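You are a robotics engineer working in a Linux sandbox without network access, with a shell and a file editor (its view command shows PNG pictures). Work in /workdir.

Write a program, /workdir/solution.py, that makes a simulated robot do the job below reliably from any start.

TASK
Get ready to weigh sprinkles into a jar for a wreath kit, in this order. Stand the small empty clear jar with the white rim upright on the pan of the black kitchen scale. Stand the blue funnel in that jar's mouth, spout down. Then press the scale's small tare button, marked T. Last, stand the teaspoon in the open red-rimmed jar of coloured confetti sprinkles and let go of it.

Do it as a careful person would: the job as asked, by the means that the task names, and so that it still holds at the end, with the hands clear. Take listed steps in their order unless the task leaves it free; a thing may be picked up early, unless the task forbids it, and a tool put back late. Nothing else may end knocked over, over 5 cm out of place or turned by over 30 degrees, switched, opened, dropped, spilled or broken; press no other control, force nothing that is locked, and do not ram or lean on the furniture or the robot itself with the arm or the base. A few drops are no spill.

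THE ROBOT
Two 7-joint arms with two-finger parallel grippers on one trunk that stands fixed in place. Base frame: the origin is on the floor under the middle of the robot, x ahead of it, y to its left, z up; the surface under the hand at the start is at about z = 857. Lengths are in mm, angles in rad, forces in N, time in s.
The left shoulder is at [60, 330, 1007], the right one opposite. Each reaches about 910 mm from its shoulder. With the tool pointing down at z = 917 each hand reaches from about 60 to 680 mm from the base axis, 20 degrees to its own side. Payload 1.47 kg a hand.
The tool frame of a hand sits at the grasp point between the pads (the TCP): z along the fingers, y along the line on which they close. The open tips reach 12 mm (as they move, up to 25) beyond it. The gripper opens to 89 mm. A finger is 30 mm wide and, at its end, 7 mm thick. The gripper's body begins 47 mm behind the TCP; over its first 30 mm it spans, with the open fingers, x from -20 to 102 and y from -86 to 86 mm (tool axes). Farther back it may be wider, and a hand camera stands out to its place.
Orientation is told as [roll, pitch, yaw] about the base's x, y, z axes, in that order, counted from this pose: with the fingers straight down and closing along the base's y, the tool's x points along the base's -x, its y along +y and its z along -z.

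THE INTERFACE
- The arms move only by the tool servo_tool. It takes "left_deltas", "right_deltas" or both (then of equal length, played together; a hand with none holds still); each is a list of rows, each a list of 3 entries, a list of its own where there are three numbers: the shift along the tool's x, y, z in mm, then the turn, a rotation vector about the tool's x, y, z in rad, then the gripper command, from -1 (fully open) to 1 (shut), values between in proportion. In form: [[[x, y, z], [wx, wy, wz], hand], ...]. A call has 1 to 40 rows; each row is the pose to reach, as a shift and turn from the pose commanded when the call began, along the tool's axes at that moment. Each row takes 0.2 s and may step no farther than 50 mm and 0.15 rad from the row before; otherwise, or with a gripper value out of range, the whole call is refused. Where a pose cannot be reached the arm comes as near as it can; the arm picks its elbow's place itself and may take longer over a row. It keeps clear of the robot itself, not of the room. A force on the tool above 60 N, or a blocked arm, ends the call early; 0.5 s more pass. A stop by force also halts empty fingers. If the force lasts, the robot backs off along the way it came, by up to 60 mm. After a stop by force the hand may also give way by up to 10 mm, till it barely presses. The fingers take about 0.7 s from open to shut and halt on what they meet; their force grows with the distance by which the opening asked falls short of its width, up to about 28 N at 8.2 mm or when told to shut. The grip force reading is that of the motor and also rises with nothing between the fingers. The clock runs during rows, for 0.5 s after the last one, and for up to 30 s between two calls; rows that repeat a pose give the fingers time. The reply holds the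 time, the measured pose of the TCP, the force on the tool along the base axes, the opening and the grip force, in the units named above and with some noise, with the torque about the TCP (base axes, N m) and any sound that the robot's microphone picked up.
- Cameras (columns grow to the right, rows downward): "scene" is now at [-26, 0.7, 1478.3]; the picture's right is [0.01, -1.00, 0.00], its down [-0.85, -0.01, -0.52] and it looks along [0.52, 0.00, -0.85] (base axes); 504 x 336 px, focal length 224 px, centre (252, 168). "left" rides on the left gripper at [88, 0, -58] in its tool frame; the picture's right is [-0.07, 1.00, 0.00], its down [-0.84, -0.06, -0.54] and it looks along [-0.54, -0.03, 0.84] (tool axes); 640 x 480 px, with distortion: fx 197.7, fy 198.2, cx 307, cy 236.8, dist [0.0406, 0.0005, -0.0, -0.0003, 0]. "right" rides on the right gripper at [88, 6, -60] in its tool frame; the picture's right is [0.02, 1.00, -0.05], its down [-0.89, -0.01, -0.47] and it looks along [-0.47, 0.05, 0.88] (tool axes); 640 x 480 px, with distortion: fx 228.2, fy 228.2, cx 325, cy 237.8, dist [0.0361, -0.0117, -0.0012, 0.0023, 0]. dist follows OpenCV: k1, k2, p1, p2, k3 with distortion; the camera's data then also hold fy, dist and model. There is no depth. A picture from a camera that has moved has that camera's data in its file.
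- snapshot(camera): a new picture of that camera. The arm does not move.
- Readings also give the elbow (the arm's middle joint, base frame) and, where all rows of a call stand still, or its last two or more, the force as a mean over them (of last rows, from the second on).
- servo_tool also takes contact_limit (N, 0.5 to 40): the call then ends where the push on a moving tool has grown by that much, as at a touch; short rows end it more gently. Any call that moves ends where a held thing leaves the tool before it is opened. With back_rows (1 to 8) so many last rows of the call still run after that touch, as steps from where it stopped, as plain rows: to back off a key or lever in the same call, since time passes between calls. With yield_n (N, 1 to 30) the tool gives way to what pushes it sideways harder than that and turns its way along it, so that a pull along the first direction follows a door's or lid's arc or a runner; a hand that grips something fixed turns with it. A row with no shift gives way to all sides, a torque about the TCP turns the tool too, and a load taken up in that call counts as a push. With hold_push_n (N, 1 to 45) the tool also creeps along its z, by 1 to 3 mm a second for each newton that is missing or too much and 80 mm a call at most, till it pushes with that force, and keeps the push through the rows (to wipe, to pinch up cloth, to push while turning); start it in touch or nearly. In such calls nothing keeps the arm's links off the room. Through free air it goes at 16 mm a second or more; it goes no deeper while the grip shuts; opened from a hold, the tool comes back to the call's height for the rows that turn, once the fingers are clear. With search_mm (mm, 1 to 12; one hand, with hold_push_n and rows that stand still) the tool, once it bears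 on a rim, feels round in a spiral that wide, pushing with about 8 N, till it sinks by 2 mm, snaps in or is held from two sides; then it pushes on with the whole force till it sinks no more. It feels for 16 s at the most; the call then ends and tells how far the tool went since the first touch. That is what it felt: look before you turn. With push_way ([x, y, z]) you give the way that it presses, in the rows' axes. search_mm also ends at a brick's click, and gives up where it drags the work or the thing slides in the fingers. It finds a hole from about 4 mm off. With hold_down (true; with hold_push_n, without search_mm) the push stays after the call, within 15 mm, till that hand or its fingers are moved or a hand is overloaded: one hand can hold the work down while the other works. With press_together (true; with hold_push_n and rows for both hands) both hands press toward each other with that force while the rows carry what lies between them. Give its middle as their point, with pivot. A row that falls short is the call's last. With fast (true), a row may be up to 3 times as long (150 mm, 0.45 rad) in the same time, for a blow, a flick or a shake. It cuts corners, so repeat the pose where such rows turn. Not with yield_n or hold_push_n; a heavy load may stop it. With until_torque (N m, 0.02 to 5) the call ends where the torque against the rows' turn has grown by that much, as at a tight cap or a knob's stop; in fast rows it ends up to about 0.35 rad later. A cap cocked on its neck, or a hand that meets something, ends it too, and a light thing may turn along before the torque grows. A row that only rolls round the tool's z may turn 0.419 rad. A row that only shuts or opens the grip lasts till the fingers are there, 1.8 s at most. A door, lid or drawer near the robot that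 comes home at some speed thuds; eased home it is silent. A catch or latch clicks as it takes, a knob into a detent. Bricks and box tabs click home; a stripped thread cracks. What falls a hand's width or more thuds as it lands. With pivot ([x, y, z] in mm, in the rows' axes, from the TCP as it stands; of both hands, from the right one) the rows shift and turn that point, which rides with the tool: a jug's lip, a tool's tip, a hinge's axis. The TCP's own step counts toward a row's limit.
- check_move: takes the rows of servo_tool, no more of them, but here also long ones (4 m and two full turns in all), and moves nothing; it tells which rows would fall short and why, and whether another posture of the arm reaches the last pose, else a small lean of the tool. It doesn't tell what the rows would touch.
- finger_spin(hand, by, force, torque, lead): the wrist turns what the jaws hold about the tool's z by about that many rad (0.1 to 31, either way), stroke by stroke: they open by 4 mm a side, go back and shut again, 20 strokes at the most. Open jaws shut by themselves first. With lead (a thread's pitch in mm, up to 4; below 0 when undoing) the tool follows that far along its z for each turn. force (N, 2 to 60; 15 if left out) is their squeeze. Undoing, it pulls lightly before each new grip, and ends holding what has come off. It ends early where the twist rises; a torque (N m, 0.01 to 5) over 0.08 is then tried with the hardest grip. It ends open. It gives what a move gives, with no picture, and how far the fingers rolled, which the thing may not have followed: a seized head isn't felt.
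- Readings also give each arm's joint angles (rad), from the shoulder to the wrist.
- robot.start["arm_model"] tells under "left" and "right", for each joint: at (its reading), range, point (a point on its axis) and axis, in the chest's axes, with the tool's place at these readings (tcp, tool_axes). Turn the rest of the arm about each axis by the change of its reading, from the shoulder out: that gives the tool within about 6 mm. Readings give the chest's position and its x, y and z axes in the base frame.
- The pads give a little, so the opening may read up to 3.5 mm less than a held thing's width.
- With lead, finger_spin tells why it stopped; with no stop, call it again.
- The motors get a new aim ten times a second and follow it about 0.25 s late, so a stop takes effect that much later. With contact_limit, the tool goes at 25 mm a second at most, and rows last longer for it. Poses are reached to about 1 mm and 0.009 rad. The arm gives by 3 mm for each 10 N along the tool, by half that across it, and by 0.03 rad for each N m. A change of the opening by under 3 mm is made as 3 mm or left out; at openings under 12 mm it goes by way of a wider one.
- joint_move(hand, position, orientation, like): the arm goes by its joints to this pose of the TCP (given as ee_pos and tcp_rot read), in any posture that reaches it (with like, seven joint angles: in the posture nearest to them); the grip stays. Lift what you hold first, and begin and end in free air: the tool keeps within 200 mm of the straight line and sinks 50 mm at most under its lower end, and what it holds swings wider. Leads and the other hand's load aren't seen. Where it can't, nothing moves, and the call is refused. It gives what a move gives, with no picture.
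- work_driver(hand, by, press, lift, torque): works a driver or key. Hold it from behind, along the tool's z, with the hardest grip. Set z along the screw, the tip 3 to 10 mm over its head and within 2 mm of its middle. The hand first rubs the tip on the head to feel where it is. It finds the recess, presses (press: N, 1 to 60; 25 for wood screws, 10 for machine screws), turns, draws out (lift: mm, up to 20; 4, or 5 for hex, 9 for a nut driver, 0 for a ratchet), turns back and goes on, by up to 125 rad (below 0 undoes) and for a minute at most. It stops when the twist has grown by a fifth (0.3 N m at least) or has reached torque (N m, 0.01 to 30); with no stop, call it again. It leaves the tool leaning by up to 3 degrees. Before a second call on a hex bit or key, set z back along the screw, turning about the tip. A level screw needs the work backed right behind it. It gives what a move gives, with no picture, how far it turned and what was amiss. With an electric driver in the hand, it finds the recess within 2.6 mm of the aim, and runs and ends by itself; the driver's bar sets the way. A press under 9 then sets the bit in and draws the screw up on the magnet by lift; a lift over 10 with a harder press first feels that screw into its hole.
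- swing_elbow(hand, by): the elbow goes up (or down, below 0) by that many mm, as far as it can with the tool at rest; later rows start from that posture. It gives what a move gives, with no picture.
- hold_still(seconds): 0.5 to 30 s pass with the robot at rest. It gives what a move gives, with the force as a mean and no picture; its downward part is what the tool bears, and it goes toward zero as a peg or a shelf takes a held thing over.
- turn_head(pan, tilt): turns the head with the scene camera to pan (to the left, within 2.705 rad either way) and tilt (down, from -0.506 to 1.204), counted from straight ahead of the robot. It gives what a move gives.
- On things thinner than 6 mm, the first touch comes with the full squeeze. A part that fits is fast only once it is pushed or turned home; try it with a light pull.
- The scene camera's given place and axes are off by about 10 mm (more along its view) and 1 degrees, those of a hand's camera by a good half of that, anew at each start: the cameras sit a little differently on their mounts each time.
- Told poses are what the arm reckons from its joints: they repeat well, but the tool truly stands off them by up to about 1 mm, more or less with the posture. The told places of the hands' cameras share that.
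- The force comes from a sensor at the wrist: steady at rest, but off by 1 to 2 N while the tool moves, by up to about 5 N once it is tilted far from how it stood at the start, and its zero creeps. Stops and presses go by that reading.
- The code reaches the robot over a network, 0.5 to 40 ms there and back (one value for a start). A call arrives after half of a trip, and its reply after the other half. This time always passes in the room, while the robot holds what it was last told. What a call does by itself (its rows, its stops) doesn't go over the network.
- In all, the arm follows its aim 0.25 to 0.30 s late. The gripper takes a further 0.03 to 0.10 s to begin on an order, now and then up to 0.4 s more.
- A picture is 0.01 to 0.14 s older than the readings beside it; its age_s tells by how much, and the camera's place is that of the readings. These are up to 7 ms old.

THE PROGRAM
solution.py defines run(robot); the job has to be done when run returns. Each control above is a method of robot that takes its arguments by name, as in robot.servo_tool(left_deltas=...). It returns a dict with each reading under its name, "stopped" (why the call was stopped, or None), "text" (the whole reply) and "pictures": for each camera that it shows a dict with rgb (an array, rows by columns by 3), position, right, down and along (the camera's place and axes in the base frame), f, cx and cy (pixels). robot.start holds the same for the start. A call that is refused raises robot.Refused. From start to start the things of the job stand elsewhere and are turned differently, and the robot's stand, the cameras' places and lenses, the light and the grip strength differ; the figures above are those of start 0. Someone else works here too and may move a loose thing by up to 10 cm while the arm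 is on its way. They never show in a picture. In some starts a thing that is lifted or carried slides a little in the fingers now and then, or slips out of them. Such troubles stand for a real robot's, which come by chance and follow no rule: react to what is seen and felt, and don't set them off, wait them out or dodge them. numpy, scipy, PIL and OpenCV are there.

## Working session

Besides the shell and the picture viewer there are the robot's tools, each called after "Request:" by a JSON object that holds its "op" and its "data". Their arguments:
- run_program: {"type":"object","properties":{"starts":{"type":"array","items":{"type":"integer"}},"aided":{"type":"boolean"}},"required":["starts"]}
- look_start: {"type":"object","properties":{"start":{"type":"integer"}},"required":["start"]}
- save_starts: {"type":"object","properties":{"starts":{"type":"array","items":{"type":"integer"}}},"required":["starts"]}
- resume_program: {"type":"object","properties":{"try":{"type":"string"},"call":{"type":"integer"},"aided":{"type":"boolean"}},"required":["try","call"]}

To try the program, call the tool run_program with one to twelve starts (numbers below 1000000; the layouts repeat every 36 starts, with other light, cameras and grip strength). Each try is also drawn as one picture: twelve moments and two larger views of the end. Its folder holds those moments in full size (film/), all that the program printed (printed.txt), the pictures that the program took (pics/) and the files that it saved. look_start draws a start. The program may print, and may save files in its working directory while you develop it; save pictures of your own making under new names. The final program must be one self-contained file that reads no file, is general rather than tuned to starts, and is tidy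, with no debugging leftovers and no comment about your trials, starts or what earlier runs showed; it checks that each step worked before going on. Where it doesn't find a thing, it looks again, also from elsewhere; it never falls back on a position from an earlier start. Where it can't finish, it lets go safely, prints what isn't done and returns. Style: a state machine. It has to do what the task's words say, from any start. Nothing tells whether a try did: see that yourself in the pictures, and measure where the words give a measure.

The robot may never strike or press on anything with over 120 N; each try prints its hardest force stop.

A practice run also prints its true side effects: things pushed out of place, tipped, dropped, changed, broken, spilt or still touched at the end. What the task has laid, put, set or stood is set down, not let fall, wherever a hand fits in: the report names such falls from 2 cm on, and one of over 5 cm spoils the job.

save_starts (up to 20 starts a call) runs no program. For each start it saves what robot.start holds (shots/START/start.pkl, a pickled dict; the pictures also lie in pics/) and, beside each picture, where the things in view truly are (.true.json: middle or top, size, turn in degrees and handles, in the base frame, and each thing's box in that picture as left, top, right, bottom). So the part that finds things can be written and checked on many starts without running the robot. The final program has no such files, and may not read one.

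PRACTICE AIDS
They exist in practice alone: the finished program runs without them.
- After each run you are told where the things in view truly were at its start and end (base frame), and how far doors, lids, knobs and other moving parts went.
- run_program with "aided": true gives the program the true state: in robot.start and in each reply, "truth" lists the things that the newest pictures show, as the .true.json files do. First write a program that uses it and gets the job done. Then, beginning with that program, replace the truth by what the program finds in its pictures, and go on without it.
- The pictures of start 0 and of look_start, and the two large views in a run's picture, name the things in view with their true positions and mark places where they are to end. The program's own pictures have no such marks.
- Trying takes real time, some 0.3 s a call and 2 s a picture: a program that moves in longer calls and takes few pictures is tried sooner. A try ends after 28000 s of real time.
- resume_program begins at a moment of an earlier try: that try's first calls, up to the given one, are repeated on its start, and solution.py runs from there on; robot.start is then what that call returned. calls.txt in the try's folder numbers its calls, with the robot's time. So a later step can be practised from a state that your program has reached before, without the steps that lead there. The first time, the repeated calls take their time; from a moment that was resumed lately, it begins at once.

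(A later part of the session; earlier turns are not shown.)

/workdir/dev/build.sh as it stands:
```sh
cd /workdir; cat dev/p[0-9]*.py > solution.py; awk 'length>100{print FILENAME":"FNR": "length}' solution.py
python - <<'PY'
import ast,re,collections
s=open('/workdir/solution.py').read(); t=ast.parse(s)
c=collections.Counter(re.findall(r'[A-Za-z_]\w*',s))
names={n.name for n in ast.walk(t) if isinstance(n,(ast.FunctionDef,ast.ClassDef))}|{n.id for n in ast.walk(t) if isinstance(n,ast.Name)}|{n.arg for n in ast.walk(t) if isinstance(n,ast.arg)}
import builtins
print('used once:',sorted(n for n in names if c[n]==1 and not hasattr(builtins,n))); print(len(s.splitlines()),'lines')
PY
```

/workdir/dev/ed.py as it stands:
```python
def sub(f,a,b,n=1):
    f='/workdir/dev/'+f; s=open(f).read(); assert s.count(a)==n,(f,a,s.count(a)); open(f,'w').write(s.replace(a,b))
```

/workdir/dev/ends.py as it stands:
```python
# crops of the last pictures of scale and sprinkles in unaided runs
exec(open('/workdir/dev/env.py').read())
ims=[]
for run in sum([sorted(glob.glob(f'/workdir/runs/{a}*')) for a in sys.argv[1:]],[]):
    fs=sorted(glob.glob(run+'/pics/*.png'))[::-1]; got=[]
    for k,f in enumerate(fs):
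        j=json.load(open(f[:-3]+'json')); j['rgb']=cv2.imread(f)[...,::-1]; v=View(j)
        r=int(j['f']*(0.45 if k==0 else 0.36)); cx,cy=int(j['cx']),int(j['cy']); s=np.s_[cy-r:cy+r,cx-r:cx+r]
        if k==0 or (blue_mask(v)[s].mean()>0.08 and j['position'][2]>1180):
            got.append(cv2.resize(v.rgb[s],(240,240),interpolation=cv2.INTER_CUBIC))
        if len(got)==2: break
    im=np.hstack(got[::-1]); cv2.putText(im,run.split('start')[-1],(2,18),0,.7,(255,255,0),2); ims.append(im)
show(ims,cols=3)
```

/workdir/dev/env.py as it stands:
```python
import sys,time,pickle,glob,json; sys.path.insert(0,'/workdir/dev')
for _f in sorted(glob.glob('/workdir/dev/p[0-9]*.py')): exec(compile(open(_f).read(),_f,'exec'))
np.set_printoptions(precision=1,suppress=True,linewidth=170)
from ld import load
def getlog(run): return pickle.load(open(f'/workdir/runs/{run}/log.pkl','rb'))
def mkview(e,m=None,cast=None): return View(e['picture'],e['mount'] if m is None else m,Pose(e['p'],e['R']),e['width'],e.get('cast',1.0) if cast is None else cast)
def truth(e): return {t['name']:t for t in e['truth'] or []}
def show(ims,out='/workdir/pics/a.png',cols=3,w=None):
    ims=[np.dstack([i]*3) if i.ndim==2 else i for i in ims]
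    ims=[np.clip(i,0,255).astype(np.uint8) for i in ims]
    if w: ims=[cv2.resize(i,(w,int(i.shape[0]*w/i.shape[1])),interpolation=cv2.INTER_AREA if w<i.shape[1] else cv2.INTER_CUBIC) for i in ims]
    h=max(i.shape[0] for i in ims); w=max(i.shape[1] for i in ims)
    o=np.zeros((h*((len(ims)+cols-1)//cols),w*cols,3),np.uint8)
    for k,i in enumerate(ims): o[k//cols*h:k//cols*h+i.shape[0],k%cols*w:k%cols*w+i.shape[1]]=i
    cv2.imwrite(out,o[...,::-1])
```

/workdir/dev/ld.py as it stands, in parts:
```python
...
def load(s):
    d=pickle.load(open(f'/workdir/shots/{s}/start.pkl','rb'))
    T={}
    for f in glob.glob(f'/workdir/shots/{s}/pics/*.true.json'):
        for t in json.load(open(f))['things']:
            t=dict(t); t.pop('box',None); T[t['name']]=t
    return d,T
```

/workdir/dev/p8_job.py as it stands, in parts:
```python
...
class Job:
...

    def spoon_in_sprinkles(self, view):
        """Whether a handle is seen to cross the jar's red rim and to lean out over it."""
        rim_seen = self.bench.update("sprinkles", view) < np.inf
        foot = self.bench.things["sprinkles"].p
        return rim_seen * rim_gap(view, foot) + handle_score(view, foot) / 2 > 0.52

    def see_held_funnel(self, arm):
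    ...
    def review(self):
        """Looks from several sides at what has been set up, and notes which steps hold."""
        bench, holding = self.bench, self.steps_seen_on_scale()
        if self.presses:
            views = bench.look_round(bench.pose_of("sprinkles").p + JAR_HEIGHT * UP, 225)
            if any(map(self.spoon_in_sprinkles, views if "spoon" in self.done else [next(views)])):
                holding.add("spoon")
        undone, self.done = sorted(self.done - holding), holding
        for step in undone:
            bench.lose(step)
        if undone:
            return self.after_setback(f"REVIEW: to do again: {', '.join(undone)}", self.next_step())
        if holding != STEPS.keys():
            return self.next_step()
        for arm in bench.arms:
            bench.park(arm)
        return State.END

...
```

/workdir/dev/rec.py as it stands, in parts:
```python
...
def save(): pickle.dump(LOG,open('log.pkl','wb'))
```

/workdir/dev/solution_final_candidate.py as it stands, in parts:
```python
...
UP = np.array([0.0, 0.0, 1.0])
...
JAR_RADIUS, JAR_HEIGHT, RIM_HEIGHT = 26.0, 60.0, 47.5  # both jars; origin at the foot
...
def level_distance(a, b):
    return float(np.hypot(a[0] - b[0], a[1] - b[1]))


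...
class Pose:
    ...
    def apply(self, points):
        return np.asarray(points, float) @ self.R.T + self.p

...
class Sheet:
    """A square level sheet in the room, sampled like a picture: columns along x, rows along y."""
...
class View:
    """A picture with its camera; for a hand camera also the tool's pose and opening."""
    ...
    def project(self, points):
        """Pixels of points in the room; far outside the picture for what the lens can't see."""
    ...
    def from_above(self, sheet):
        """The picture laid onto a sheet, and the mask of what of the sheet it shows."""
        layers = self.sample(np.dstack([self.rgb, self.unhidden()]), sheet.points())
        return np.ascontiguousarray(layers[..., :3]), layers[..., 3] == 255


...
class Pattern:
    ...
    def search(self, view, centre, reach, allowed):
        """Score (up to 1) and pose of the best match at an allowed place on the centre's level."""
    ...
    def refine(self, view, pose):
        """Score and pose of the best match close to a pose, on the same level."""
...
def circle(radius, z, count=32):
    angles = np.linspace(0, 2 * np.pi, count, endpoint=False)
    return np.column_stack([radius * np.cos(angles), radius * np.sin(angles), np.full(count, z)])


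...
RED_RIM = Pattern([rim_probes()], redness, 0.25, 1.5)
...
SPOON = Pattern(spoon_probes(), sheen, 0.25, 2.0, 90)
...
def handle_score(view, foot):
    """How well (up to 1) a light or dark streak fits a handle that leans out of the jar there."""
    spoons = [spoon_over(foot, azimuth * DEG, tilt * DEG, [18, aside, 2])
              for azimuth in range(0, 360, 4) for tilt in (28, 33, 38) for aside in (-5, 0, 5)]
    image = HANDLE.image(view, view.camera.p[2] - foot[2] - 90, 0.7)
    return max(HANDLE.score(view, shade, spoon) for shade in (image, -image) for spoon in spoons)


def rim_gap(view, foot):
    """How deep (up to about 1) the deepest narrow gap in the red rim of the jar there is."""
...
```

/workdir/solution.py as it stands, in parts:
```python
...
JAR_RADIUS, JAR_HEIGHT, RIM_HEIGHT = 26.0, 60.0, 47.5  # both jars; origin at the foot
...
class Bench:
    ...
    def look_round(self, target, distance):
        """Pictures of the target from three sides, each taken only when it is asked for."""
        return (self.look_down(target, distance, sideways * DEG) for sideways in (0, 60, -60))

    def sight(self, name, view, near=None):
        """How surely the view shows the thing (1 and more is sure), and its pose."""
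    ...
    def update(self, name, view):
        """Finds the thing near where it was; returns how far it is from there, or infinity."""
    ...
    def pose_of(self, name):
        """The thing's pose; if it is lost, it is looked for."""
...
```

```bash
cd /workdir && mkdir -p pics && python -c "
from PIL import Image
ims=[Image.open('runs/046_start33032/pics/%s.png'%n) for n in ['152_right','161_left','178_right','183_right']]
o=Image.new('RGB',(1280,960))
for i,im in enumerate(ims): o.paste(im,((i%2)*640,(i//2)*480))
o.save('pics/a.png')
"; tail -30 runs/046_start33032/calls.txt | cut -c1-220
```

```text
127 228.1 s snapshot
128 231.4 s servo_tool
129 234.0 s joint_move
130 235.5 s servo_tool
131 238.4 s joint_move
132 240.6 s servo_tool
133 242.3 s servo_tool
134 243.3 s hold_still
135 243.3 s snapshot
136 245.6 s servo_tool
137 249.6 s servo_tool
138 250.5 s servo_tool
139 252.1 s servo_tool
140 253.3 s servo_tool
141 255.5 s servo_tool
142 257.0 s hold_still
143 259.2 s servo_tool
144 260.6 s servo_tool
145 263.3 s joint_move
146 265.7 s servo_tool
147 268.0 s joint_move
148 269.7 s servo_tool
149 270.7 s hold_still
150 270.8 s snapshot
151 272.6 s joint_move
152 273.7 s servo_tool
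153 274.7 s hold_still
154 274.8 s snapshot
155 276.0 s servo_tool
156 279.1 s joint_move
```

View /workdir/pics/a.png

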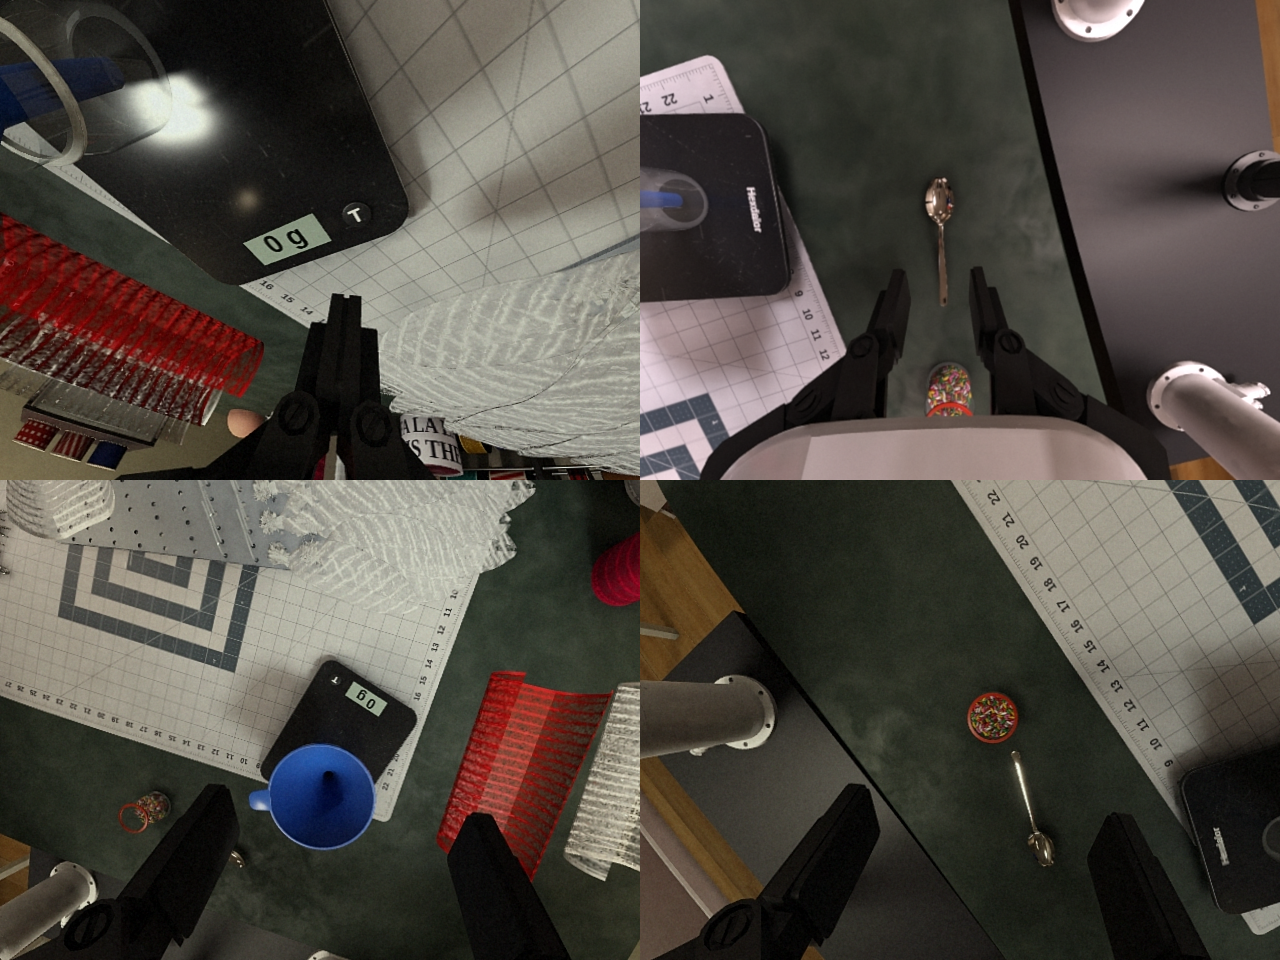

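```bash
cd /workdir && cat dev/p3_view.py && cat runs/046_start33032/pics/183_right.json && cat dev/ld.py && cat dev/p2_arm.py
```

```text
# ---------------------------------------------------------------- pictures

@dataclass
class Sheet:
    """A square level sheet in the room, sampled like a picture: columns along x, rows along y."""
    centre: np.ndarray
    reach: float
    pitch: float

    @property
    def size(self):
        return 2 * int(self.reach / self.pitch) + 1

    def to_room(self, pixels):
        offset = (np.asarray(pixels, float) - self.size // 2) * self.pitch
        return self.centre + np.concatenate([offset, np.zeros_like(offset[..., :1])], -1)

    def points(self):
        return self.to_room(np.stack(np.meshgrid(*[np.arange(self.size)] * 2), -1))


class View:
    """A picture with its camera; for a hand camera also the tool's pose and opening."""

    def __init__(self, picture, mount_error=np.zeros(6), tool=None, opening=0.0, cast=1.0):
        self.rgb = np.clip(np.rint(picture["rgb"] / cast), 0, 255).astype(np.uint8)
        self.picture, self.tool, self.opening = picture, tool, opening
        self.matrix = np.array([[picture["f"], 0, picture["cx"] - 0.5],
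                                [0, picture.get("fy", picture["f"]), picture["cy"] - 0.5],
                                [0, 0, 1]], float)
        self.distortion = np.array(picture.get("dist", np.zeros(5)), float)
        self.told = Pose(np.array(picture["position"], float),
                         axes_from(np.array(picture["along"]), np.array(picture["right"])))
        self.camera = self.told @ Pose(mount_error[:3], turn(mount_error[3:]))

    def corrected(self, mount_error, cast):
        return View(self.picture, mount_error, self.tool, self.opening, cast)

    def project(self, points):
        """Pixels of points in the room; far outside the picture for what the lens can't see."""
        local = (np.asarray(points, float) - self.camera.p) @ self.camera.R
        depth = np.maximum(local[..., 2], 1e-3)
        x, y = local[..., 0] / depth, local[..., 1] / depth
        limit = np.maximum(1, np.hypot(x, y) / 2.2)
        x, y = x / limit, y / limit
        k1, k2, p1, p2, k3 = self.distortion
        r2 = x * x + y * y
        gain = 1 + r2 * (k1 + r2 * (k2 + r2 * k3))
        bent = np.stack([x * gain + 2 * p1 * x * y + p2 * (r2 + 2 * x * x),
                         y * gain + 2 * p2 * x * y + p1 * (r2 + 2 * y * y)], -1)
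        bent *= np.minimum(limit, 20)[..., None]
        return bent * self.matrix.diagonal()[:2] + self.matrix[:2, 2]

    def local_rays(self, pixels):
        flat = cv2.undistortPointsIter(np.asarray(pixels, float).reshape(-1, 1, 2), self.matrix,
                                       self.distortion, None, None,
                                       (cv2.TERM_CRITERIA_COUNT, 20, 0))[:, 0]
        return unit(np.column_stack([flat, np.ones(len(flat))]))

    def on_level(self, pixels, z):
        """Where the rays through the pixels meet the level z."""
        rays = self.local_rays(pixels) @ self.camera.R.T
        return self.camera.p + rays * ((z - self.camera.p[2]) / np.minimum(rays[:, 2:], -1e-6))

    def sample(self, image, points, border=0):
        """Values of an image of this view at points in the room (an array n by m by 3)."""
        pixels = self.project(points).astype(np.float32)
        return cv2.remap(image, pixels[..., 0], pixels[..., 1], cv2.INTER_LINEAR,
                         borderValue=border)

    def unhidden(self):
        """Mask of the pixels that the hand's own fingers and body don't cover."""
        mask = np.full(self.rgb.shape[:2], 255, np.uint8)
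        if self.tool is None:
            return mask
        half, tip = self.opening / 2, 27 - 12 * (self.opening / FULL_OPENING) ** 2
        boxes = [((-22, 22), (-95, 95), (-75, -45))]
        for side in (-1, 1):
            boxes += [((-18, 18), (side * (half - 2), side * (half + 13)), (-50, tip)),
                      ((-20, 20), (side * (half - 2), side * (half + 27)), (-60, tip - 40)),
                      ((-20, 20), (side * (half - 2), side * (half + 50)), (-65, tip - 54))]
        for box in boxes:
            corners = self.project(self.tool.apply(list(itertools.product(*box))))
            cv2.fillConvexPoly(mask, cv2.convexHull(corners.astype(np.int32)), 0)
        return mask

    def table_only(self, edge):
        """A copy of the view with all that lies beyond the table's edge painted like the table."""
        rows, columns = np.indices(self.rgb.shape[:2])
        points = self.on_level(np.dstack([columns, rows]), edge.p[2])
        view = copy.copy(self)
        view.rgb = self.rgb.copy()
        view.rgb[edge.inverse().apply(points)[:, 0].reshape(rows.shape) < 2] = TABLE_GREEN
        return view

    def from_above(self, sheet):
        """The picture laid onto a sheet, and the mask of what of the sheet it shows."""
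        layers = self.sample(np.dstack([self.rgb, self.unhidden()]), sheet.points())
        return np.ascontiguousarray(layers[..., :3]), layers[..., 3] == 255
{"position": [425.2, 91.5, 1146.1], "right": [0.7962, -0.6002, -0.0756], "down": [-0.5901, -0.7981, 0.1214], "along": [-0.1332, -0.0521, -0.9897], "f": 242.6, "cx": 338.4, "cy": 247.0, "fy": 243.5, "dist": [0.0454, -0.0196, -0.0003, 0.0006, 0], "model": "radial", "age_s": 0.02}import pickle,json,glob,os
import numpy as np
def load(s):
    d=pickle.load(open(f'/workdir/shots/{s}/start.pkl','rb'))
    T={}
    for f in glob.glob(f'/workdir/shots/{s}/pics/*.true.json'):
        for t in json.load(open(f))['things']:
            t=dict(t); t.pop('box',None); T[t['name']]=t
    return d,T


def post_distance(points, posts):
    """How far each point is from the nearest of some upright cylinders."""
    distance = np.full(points.shape[:-1], np.inf)
    for centre, radius, top in posts:
        aside = np.linalg.norm(points[..., :2] - centre[:2], axis=-1) - radius
        above = points[..., 2] - top
        distance = np.minimum(distance, np.hypot(np.maximum(aside, 0), np.maximum(above, 0)))
    return distance


@dataclass
class Room:
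    """What an arm keeps clear of: a floor, posts (centre, radius, top) and the other arm."""
    floor: float
    posts: list
    other_centres: np.ndarray
    other_radii: np.ndarray

    def clearance(self, centres, radii):
        gap = np.minimum(centres[..., 2] - self.floor, post_distance(centres, self.posts)) - radii
        for centre, radius in zip(self.other_centres, self.other_radii):
            gap = np.minimum(gap, np.linalg.norm(centres - centre, axis=-1) - radius - radii)
        return gap.min(-1)


def between(a, b, share):
    twist = Rotation.from_matrix(a.R.T @ b.R).as_rotvec()
    return Pose(a.p + share * (b.p - a.p), a.R @ turn(share * twist))


def turn_between(a, b):
    return float(Rotation.from_matrix(a.R.T @ b.R).magnitude())


def rate_routes(chain, routes, opening, room, near, from_near):
    """Cost and first posture of each route, a list of poses joined by straight moves."""
    seeds = [[near] if from_near else [near, *chain.seeds(route[0])] for route in routes]
    each = len(seeds[0])
    first, exact = chain.solve([route[0] for route in routes for _ in range(each)],
                               np.concatenate(seeds))
    detour = 0.02 * ((first - near) ** 2).sum(1) + np.minimum(np.abs(first - near).max(1), 0.6)
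    rank = (chain.strain(first) + detour + 1e3 * ~exact).reshape(-1, each)
    kept = min(each, 5)
    chosen = (np.argsort(rank)[:, :2 * kept:2] + each * np.arange(len(routes))[:, None]).ravel()
    first, cost = first[chosen], np.where(exact[chosen], 0, np.inf)
    q = first
    stops = [(0, 0, 0)] + [(k, k + 1, share) for k in range(len(routes[0]) - 1)
                           for share in (0.25, 0.5, 0.75, 1)]
    for a, b, share in stops:
        poses = [between(route[a], route[b], share) for route in routes]
        q, exact = chain.solve([pose for pose in poses for _ in range(kept)], q, 7)
        gap = room.clearance(*chain.spheres(q, opening))
        crowding = (np.maximum(0, 25 - gap) / 12) ** 2
        cost = np.maximum(cost, np.where(exact & (gap > 0), chain.strain(q) + crowding, np.inf))
    cost = (cost + detour[chosen]).reshape(-1, kept)
    best = cost.argmin(1)
    return cost.min(1), first.reshape(-1, kept, 7)[np.arange(len(routes)), best]


# ---------------------------------------------------------------- the robot

class Link:
    """Calls the robot and keeps its newest readings."""

    def __init__(self, robot):
        self.robot = robot
        self.readings = dict(robot.start)

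    def call(self, control, **arguments):
        try:
            reply = getattr(self.robot, control)(**arguments)
        except self.robot.Refused as refusal:
            raise NoWay(f"{control} was refused: {refusal}") from refusal
        self.readings.update(reply)
        return reply


@dataclass
class Load:
    """A held thing."""
    name: str
    grasp: Pose  # the thing in the tool's axes
    widths: tuple  # least and greatest opening of fingers that hold it properly
    taken_at: Pose
    use: enum.Enum  # the state that goes on with it
    retries: int = 3
    slipped: bool = False


class Arm:
    """One arm with its gripper and its camera."""

    def __init__(self, link, side):
        self.link, self.side = link, side
        start = link.readings
        chest = Pose(np.array(start["chest position"]), np.array(start["chest axes"]).T)
        self.chain = Chain(start["arm_model"][side], chest)
        self.opening = FULL_OPENING
        self.mount_error = np.zeros(6)
        self.cast = np.ones(3)
        self.load = None

    def reading(self, name):
        return np.array(self.link.readings[f"{self.side}_{name}"], float)

    @property
    def pose(self):
        rotation = Rotation.from_euler("xyz", self.reading("tcp_rot")).as_matrix()
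        return Pose(self.reading("ee_pos"), rotation @ TOOL_DOWN)

    @property
    def posture(self):
        return self.reading("joint angles")

    @property
    def width(self):
        return float(self.reading("grip_width"))

    def command(self, control, **arguments):
        """Runs a control and checks the load; returns why the control was stopped, if it was."""
        stopped, load = self.link.call(control, **arguments)["stopped"], self.load
        if load and ("left the tool" in str(stopped)
                     or not load.widths[0] < self.width < load.widths[1]):
            load.slipped = True
            raise Setback(f"the {load.name} slipped from the {self.side} hand")
        return stopped

    def look(self):
        self.command("hold_still", seconds=0.5)
        picture = self.link.call("snapshot", camera=self.side)["pictures"][self.side]
        return View(picture, self.mount_error, self.pose, self.width, self.cast)

    def servo(self, steps, **options):
        """Plays rows given as (shift, turn, opening); returns why they were stopped, if so."""
        rows = [[[float(v) for v in shift], [float(v) for v in twist],
                 float(np.clip(1 - 2 * opening / FULL_OPENING, -1, 1))]
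                for shift, twist, opening in steps]
        return self.command("servo_tool", **{f"{self.side}_deltas": rows}, **options)

    def slide(self, goal, step=30.0, turn_step=0.11, **options):
        """Moves straight to the goal; returns why it stopped short, if it did."""
        change = self.pose.inverse() @ goal
        twist = Rotation.from_matrix(change.R).as_rotvec()
        count = max(np.linalg.norm(change.p) / step, np.linalg.norm(twist) / turn_step)
        shares = np.linspace(0, 1, min(int(count) + 2, 40))[1:]
        return self.servo([(s * change.p, s * twist, self.opening) for s in [*shares, 1]],
                          **options)

    def move(self, goal, **options):
        stopped = self.slide(goal, **options)
        if stopped or np.linalg.norm(self.pose.p - goal.p) > 8:
            raise Setback(f"the {self.side} hand fell short of its goal ({stopped})")

    def grip(self, opening, rows=1):
        """Drives the fingers to an opening, the more slowly the more rows it takes."""
        still = np.zeros(3)
        openings = np.linspace(self.width, opening, rows + 1)[1:]
        self.opening = opening
        self.servo([(still, still, value) for value in [*openings, opening]])

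    def swing_to(self, goal, posture):
        """Goes to the goal by the joints."""
        angles = Rotation.from_matrix(goal.R @ TOOL_DOWN).as_euler("xyz")
        stopped = self.command("joint_move", hand=self.side, position=goal.p.tolist(),
                               orientation=angles.tolist(), like=posture.tolist())
        if stopped:
            raise Setback(f"the {self.side} arm was stopped on its way ({stopped})")
```

```bash
cd /workdir && cat > /tmp/spr.py <<'EOF'
exec(open('/workdir/dev/env.py').read())
out=[]
for run in sorted(glob.glob('/workdir/runs/0*')):
    for f in sorted(glob.glob(run+'/pics/*_[lr]*.png')):
        try: j=json.load(open(f[:-3]+'json'))
        except Exception: continue
        if 'along' not in j or j['along'][2]>-0.8: continue
        p=np.array(j['position']); tgt=p+225*np.array(j['along'])
        if abs(tgt[2]-917)>22: continue
        j['rgb']=cv2.imread(f)[...,::-1]; v=View(j)
        best=(-1,None)
        s,pose=RED_RIM.search(v,np.array([tgt[0],tgt[1],tgt[2]-60]),35.0,lambda q:np.ones(q.shape[:-1],bool))
        if s<0.5: continue
        s,pose=RED_RIM.refine(v,pose)
        out.append((f,j,pose.p))
        print(f[13:],round(s,2),pose.p,round(rim_gap(v,pose.p),2),round(handle_score(v,pose.p),2),flush=True)
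pickle.dump(out,open('/tmp/spr.pkl','wb'))
EOF
python /tmp/spr.py > /tmp/spr.txt; wc -l /tmp/spr.txt; awk '{print $1,$(NF-1),$NF}' /tmp/spr.txt | sed 's#/pics/# #; s#.png##; s#_start# #; s#^/##' | column -c 200
```

```text
167 /tmp/spr.txtbash: column: command not found
```

```bash
cd /workdir && awk '{print $1,$(NF-1),$NF}' /tmp/spr.txt | sed 's#/pics/# #; s#.png##; s#_start# #; s#^/##; s#_left#l#; s#_right#r#' | paste -d'|' - - - - - ; cat > /tmp/m.py <<'EOF'
exec(open('/workdir/dev/env.py').read())
out=pickle.load(open('/tmp/spr.pkl','rb'))
ims=[]
for k,(f,j,foot) in enumerate(out):
    v=View(j); sh=Sheet(foot+RIM_HEIGHT*UP,50,1.0)
    im=np.clip(v.from_above(sh)[0]*1.5,0,255).astype(np.uint8)
    cv2.putText(im,f'{k}',(1,11),0,.4,(255,255,0),1); cv2.putText(im,f'{rim_gap(v,foot):.2f}',(1,97),0,.4,(0,255,255),1); ims.append(im)
show(ims,cols=15)
EOF
python /tmp/m.py
```

```text
013 15 308l 0.12 0.12|013 7 205r 0.47 1.0|013 7 211r 0.91 0.33|013 7 242r 0.24 1.0|018 15 168l 0.11 0.11
018 15 219l 0.68 1.0|021 14 164l 0.08 0.13|021 14 201l 0.78 1.0|021 17 167l 0.15 0.16|021 17 207l 0.85 1.0
021 18 166l 0.2 0.33|021 18 195l 0.16 0.28|021 18 222l 0.66 0.96|021 4 231l 0.12 0.15|021 4 283l 0.31 1.0
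021 9 189l 0.1 0.13|021 9 216l 0.12 0.13|021 9 260l 0.46 1.0|022 36 188l 0.05 0.23|022 36 228l 0.48 0.82
022 37 194l 0.11 0.18|022 37 232l 0.43 0.67|022 38 189l 0.64 0.88|022 39 200r 0.24 0.3|022 39 240r 0.68 0.82
022 40 168l 0.14 0.28|022 40 207l 0.45 1.0|022 41 165l 0.09 0.38|022 41 206l 0.39 0.5|022 42 187l 0.13 0.2
022 42 231l 0.64 1.0|022 43 185r 0.16 0.29|022 43 225r 0.24 0.9|022 44 168l 0.13 0.11|022 45 167l 0.21 0.13
022 45 195l 0.21 0.14|022 45 239l 0.57 1.0|023 42 199l 0.59 0.58|023 43 197l 0.24 0.38|023 45 189l 0.2 0.1
023 45 215l 0.2 0.12|023 45 258l 0.41 1.0|023 46 164l 0.07 0.16|023 46 205l 0.45 0.96|023 47 167l 0.18 0.19
023 47 205l 0.78 1.0|023 48 189l 0.38 0.61|024 50 202r 0.36 0.83|024 51 217l 0.77 0.88|024 52 189l 0.17 0.5
024 53 163l 0.09 0.1|024 53 200l 0.6 0.98|024 54 190l 0.03 0.18|024 54 218l 0.04 0.1|024 54 277l 0.23 0.92
024 55 194r 0.52 0.74|024 81 163l 0.13 0.13|024 81 188l 0.08 0.17|024 81 228l 0.76 0.84|025 49 407l 0.18 0.14
025 49 435l 0.23 0.13|025 49 469l 0.3 0.15|025 49 513l 0.76 1.0|026 73 193l 0.59 1.0|026 74 212l 0.57 1.0
027 20 198r 0.75 1.0|027 21 188r 0.72 1.0|027 22 213r 0.47 0.49|027 23 254r 0.17 0.24|027 24 188r 0.09 0.49
027 24 229r 0.87 1.0|027 25 202l 0.49 1.0|030 59 189l 0.08 0.23|030 59 227l 0.63 1.0|030 75 166r 0.17 0.26
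030 75 200r 0.51 0.25|030 77 195l 0.15 0.39|030 77 240l 0.67 0.67|030 79 195l 0.39 0.43|030 80 163l 0.12 0.1
030 80 200r 0.64 1.0|030 85 164l 0.11 0.09|030 85 194l 0.1 0.14|030 85 234l 0.8 0.92|031 49 166l 0.13 0.16
031 49 205l 0.75 0.89|031 78 169r 0.16 0.13|032 26 191r 0.2 0.22|032 26 226r 0.5 1.0|032 27 194l 0.71 0.92
032 29 159l 0.11 0.21|032 29 195r 0.62 1.0|032 30 195l 0.43 0.43|032 31 200l 0.61 0.88|032 32 171r 0.15 0.16
032 32 208r 0.91 1.0|032 33 200l 0.7 0.79|032 34 195r 0.35 1.0|032 35 176r 0.19 0.18|032 35 203l 0.57 1.0
034 64 403l 0.19 0.16|034 64 428l 0.07 0.15|034 64 456l 0.09 0.17|034 64 480l 1.02 0.62|035 64 175l 0.14 0.14
035 64 199r 0.07 0.1|035 64 225l 0.44 1.0|036 1000 165l 0.09 0.1|036 1000 188r 0.11 0.22|036 1000 216l 0.49 1.0
036 10009 216r 0.61 1.0|036 11010 193l 0.5 0.54|036 12011 190l 0.84 1.0|036 3002 193l 0.61 0.92|036 4003 189l 0.43 0.41
036 6005 189r 0.58 1.0|036 7006 185l 0.11 0.37|036 7006 220l 0.23 0.24|036 7006 226l 0.33 0.32|036 7006 231l 0.42 0.37
036 8007 188l 0.61 1.0|036 9008 165l 0.13 0.14|036 9008 202r 0.64 1.0|037 13012 174l 0.12 0.22|037 13012 213l 0.62 0.96
037 14013 218l 0.5 1.0|037 15014 195l 0.68 1.0|037 16015 302l 0.16 0.21|037 16015 338l 0.6 1.0|037 17016 192r 0.76 1.0
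037 18017 163l 0.14 0.22|037 18017 203l 0.69 1.0|037 19018 166l 0.1 0.13|037 19018 204l 0.38 0.56|037 20019 194r 0.67 1.0
037 21020 165r 0.15 0.22|037 21020 202r 0.85 1.0|037 22021 170l 0.09 0.11|037 22021 208l 0.52 0.75|037 23022 182l 0.15 0.18
037 23022 209l 0.88 0.61|037 24023 168l 0.12 0.17|037 24023 198l 0.16 0.59|037 24023 236l 0.69 0.94|045 13012 163l 0.12 0.26
045 13012 199r 0.79 0.76|045 16015 211l 0.57 0.76|046 25024 167l 0.1 0.12|046 25024 205l 0.48 1.0|046 26025 170l 0.23 0.21
046 26025 247l 0.73 0.87|046 27026 197r 0.16 0.38|046 27026 232r 0.53 1.0|046 28027 220r 0.49 0.74|046 29028 166l 0.12 0.23
046 29028 203l 0.69 0.92|046 30029 162r 0.12 0.42|046 30029 191l 0.09 0.21|046 30029 231l 0.69 0.92|046 31030 187r 0.61 1.0
046 32031 193l 0.77 0.92|046 33032 183r 0.19 0.93|046 34033 171l 0.17 0.16|046 34033 207l 0.79 0.81|046 35034 196l 0.49 1.0
046 36035 217r 0.09 0.2|046 36035 244l 0.8 1.0|||
```

View /workdir/pics/a.png

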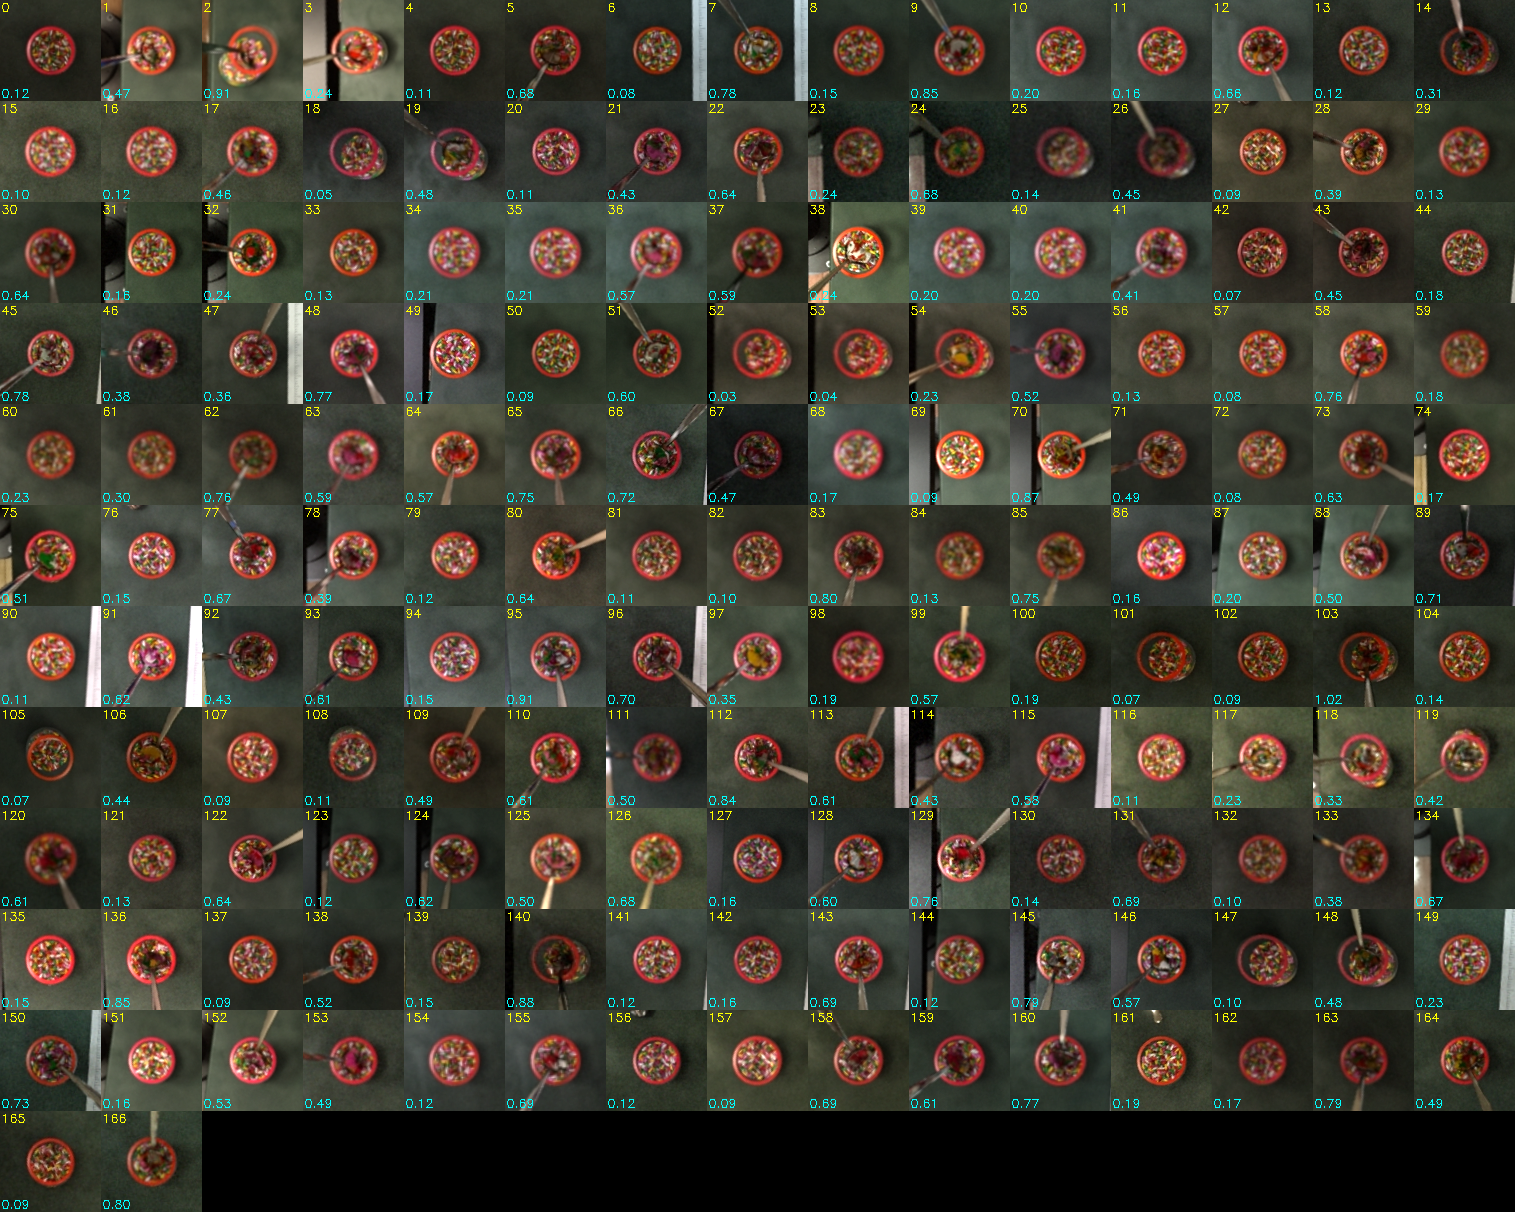

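```bash
cd /workdir && cat > /tmp/m2.py <<'EOF'
exec(open('/workdir/dev/env.py').read())
out=pickle.load(open('/tmp/spr.pkl','rb'))
res=[]
for k,(f,j,foot) in enumerate(out):
    v=View(j); t=time.time()
    s,pose=SPOON.search(v,foot,130.0,lambda q:np.ones(q.shape[:-1],bool))
    s2,pose=SPOON.refine(v,pose)
    e=rim_gap(v,foot)+handle_score(v,foot)/2
    res.append((k,e,min(s,s2)/0.6))
print('t',time.time()-t)
print('in jar :',' '.join(f'{k}:{s:.2f}' for k,e,s in sorted(res,key=lambda r:-r[2]) if e>0.52))
print('not    :',' '.join(f'{k}:{s:.2f}({e:.2f})' for k,e,s in sorted(res,key=lambda r:-r[2]) if e<=0.52))
EOF
python /tmp/m2.py
```

```text
t 0.27286386489868164
in jar : 161:1.63 26:1.25 24:1.13 99:1.08 36:1.00 148:0.98 71:0.95 41:0.92 17:0.92 134:0.90 126:0.89 3:0.88 78:0.88 32:0.87 14:0.87 7:0.85 63:0.83 125:0.83 166:0.83 92:0.83 43:0.82 106:0.82 55:0.81 75:0.81 110:0.78 152:0.78 160:0.74 122:0.74 136:0.74 109:0.74 153:0.74 1:0.73 95:0.72 51:0.72 12:0.72 46:0.71 140:0.70 159:0.69 45:0.67 88:0.67 91:0.67 111:0.66 80:0.66 97:0.65 70:0.65 113:0.65 158:0.64 164:0.64 120:0.64 5:0.62 9:0.62 131:0.62 2:0.61 65:0.61 115:0.61 155:0.61 129:0.60 146:0.60 30:0.60 54:0.58 138:0.58 48:0.57 67:0.56 21:0.56 64:0.55 62:0.55 93:0.55 19:0.54 114:0.54 128:0.54 133:0.53 85:0.53 89:0.52 28:0.50 150:0.48 96:0.47 163:0.42 66:0.42 145:0.39 124:0.38 119:0.36 103:0.35 143:0.35 77:0.34 58:0.31 22:0.30 37:0.30 83:0.28 112:0.25 47:0.24 73:0.13
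not    : 23:1.67(0.39) 33:1.67(0.19) 49:1.67(0.41) 74:1.67(0.30) 123:1.67(0.23) 127:1.67(0.27) 156:1.67(0.33) 144:1.66(0.25) 157:1.63(0.19) 72:1.59(0.19) 27:1.52(0.28) 79:1.51(0.18) 76:1.48(0.35) 121:1.43(0.21) 135:1.25(0.26) 68:0.92(0.29) 117:0.90(0.35) 69:0.87(0.33) 10:0.86(0.36) 154:0.86(0.23) 116:0.78(0.30) 139:0.78(0.24) 94:0.72(0.23) 132:0.65(0.17) 18:0.63(0.17) 118:0.63(0.50) 151:0.63(0.35) 11:0.60(0.30) 105:0.57(0.13) 142:0.56(0.46) 61:0.54(0.37) 53:0.53(0.09) 52:0.53(0.13) 84:0.51(0.21) 25:0.51(0.28) 59:0.50(0.25) 42:0.49(0.15) 38:0.48(0.43) 13:0.47(0.20) 100:0.45(0.27) 34:0.44(0.28) 16:0.43(0.18) 147:0.42(0.16) 86:0.42(0.23) 98:0.42(0.28) 56:0.41(0.19) 20:0.40(0.20) 82:0.40(0.17) 130:0.40(0.26) 31:0.40(0.30) 4:0.40(0.17) 40:0.39(0.27) 104:0.39(0.21) 137:0.38(0.15) 35:0.37(0.28) 39:0.37(0.25) 141:0.35(0.20) 165:0.33(0.19) 90:0.33(0.21) 15:0.33(0.17) 102:0.32(0.17) 8:0.32(0.23) 87:0.31(0.31) 162:0.30(0.25) 107:0.27(0.14) 0:0.26(0.18) 57:0.25(0.17) 108:0.25(0.22) 81:0.22(0.15) 6:0.21(0.15) 44:0.21(0.27) 149:0.20(0.33) 101:0.20(0.14) 50:0.18(0.14) 60:0.10(0.30) 29:0.04(0.23)
```

```bash
cd /workdir && cat > /tmp/m3.py <<'EOF'
exec(open('/workdir/dev/env.py').read())
out=pickle.load(open('/tmp/spr.pkl','rb'))
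ims=[]
for k in (161,26,24,99,36,148,71,135):
    f,j,foot=out[k]; v=View(j)
    s,pose=SPOON.search(v,foot,130.0,lambda q:np.ones(q.shape[:-1],bool))
    s2,pose=SPOON.refine(v,pose)
    line=pose.apply([[x,0,0] for x in range(-70,71,10)])
    print(k,round(s/.6,2),round(s2/.6,2),np.linalg.norm((line-foot)[:,:2],axis=1).min().round(),level_distance(pose.p,foot))
    im=np.clip(v.rgb*1.6,0,255).astype(np.uint8)
    im=cv2.resize(im,None,fx=1.5,fy=1.5)
    for q in v.project(pose.apply(SPOON.probes[:,0])): cv2.circle(im,tuple(int(1.5*a) for a in q),1,(0,255,255),-1)
    c=(v.project(foot)*1.5).astype(int)
    ims.append(im[max(0,c[1]-240):c[1]+240,max(0,c[0]-240):c[0]+240])
show(ims,cols=4,w=360)
EOF
python /tmp/m3.py
```

```text
161 1.63 1.64 50.0 119.08916068102191
26 1.25 1.25 25.0 93.7575847905291
24 1.13 1.16 56.0 72.4736850699149
99 1.08 1.08 5.0 68.56658981068861
36 1.0 1.0 3.0 69.13579952107028
148 1.1 0.98 14.0 82.73582682594049
71 0.95 0.98 5.0 67.65739932339346
135 1.25 1.25 104.0 169.9631783851179
```

View /workdir/pics/a.png

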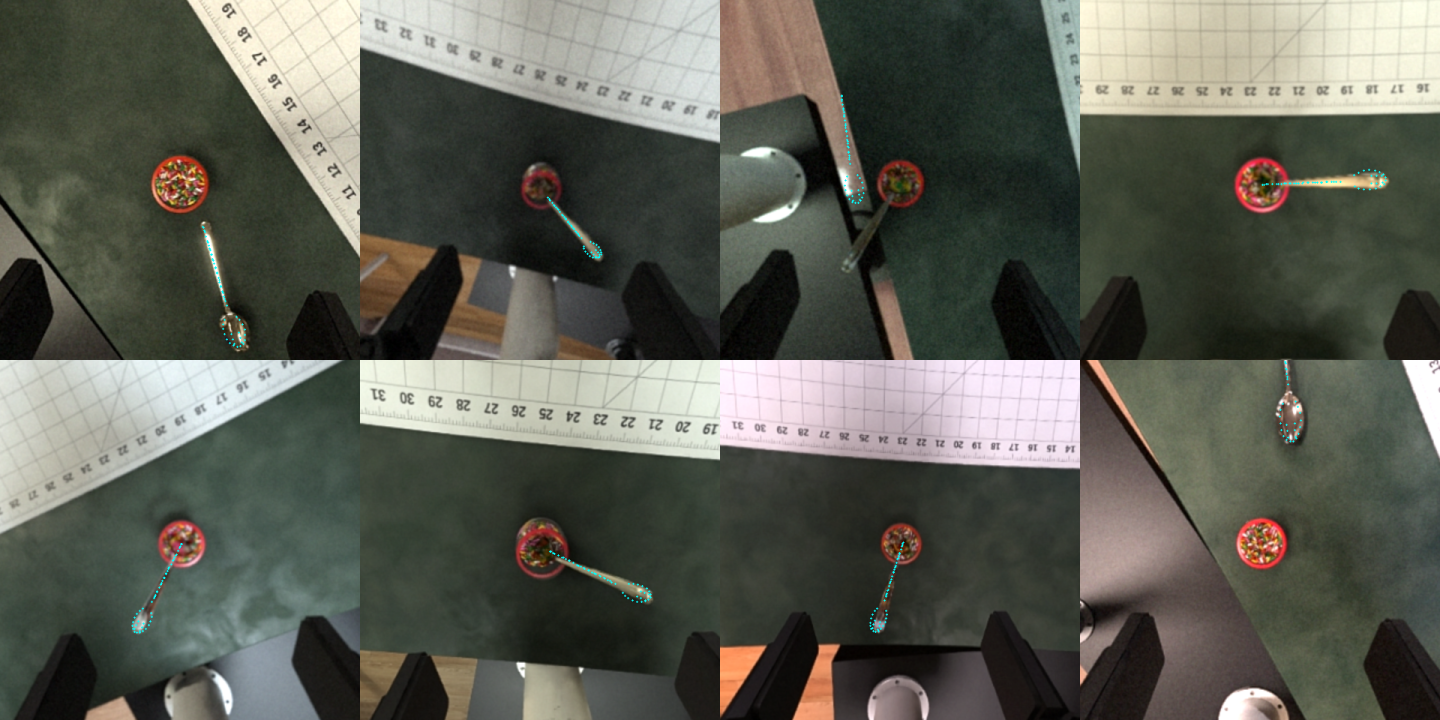

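```bash
cd /workdir/dev && cat > /tmp/e.py <<'EOF'
from ed import sub
sub('p8_job.py','''    def spoon_in_sprinkles(self, view):
        """Whether a handle is seen to cross the jar's red rim and to lean out over it."""
        rim_seen = self.bench.update("sprinkles", view) < np.inf
        foot = self.bench.things["sprinkles"].p
        return rim_seen * rim_gap(view, foot) + handle_score(view, foot) / 2 > 0.52
''','''    def spoon_in_sprinkles(self):
        """Whether a handle is seen to cross the jar's red rim and to lean out over it.

        A spoon that lies beside the jar can pass for such a handle, so two doubts overrule it.
        """
        bench = self.bench
        for view in bench.look_round(bench.pose_of("sprinkles").p + JAR_HEIGHT * UP, 225):
            rim_seen = bench.update("sprinkles", view) < np.inf
            foot = bench.things["sprinkles"].p
            gap = rim_seen * rim_gap(view, foot)
            seen_lying, _ = bench.sight("spoon", view, foot)
            doubts = ["spoon" not in self.done, gap < 0.35, seen_lying > 1.3]
            if sum(doubts) > 1:
                break
            if gap + handle_score(view, foot) / 2 > 0.52:
                return True
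        return False
''')
sub('p8_job.py','''        if self.presses:
            views = bench.look_round(bench.pose_of("sprinkles").p + JAR_HEIGHT * UP, 225)
            if any(map(self.spoon_in_sprinkles, views if "spoon" in self.done else [next(views)])):
                holding.add("spoon")
''','''        if self.presses and self.spoon_in_sprinkles():
            holding.add("spoon")
''')
EOF
PYTHONPATH=. python /tmp/e.py && cd /workdir && sh dev/build.sh && wc -l solution.py && python dev/ends.py 045 046
```

```text
used once: ['__matmul__', 'give_up', 'hand_over', 'place_funnel', 'place_jar', 'place_spoon', 'recover', 'review', 'right_jar', 'survey', 'take_funnel', 'take_jar', 'take_spoon', 'take_tipped_jar']
1841 lines
1841 solution.py
```

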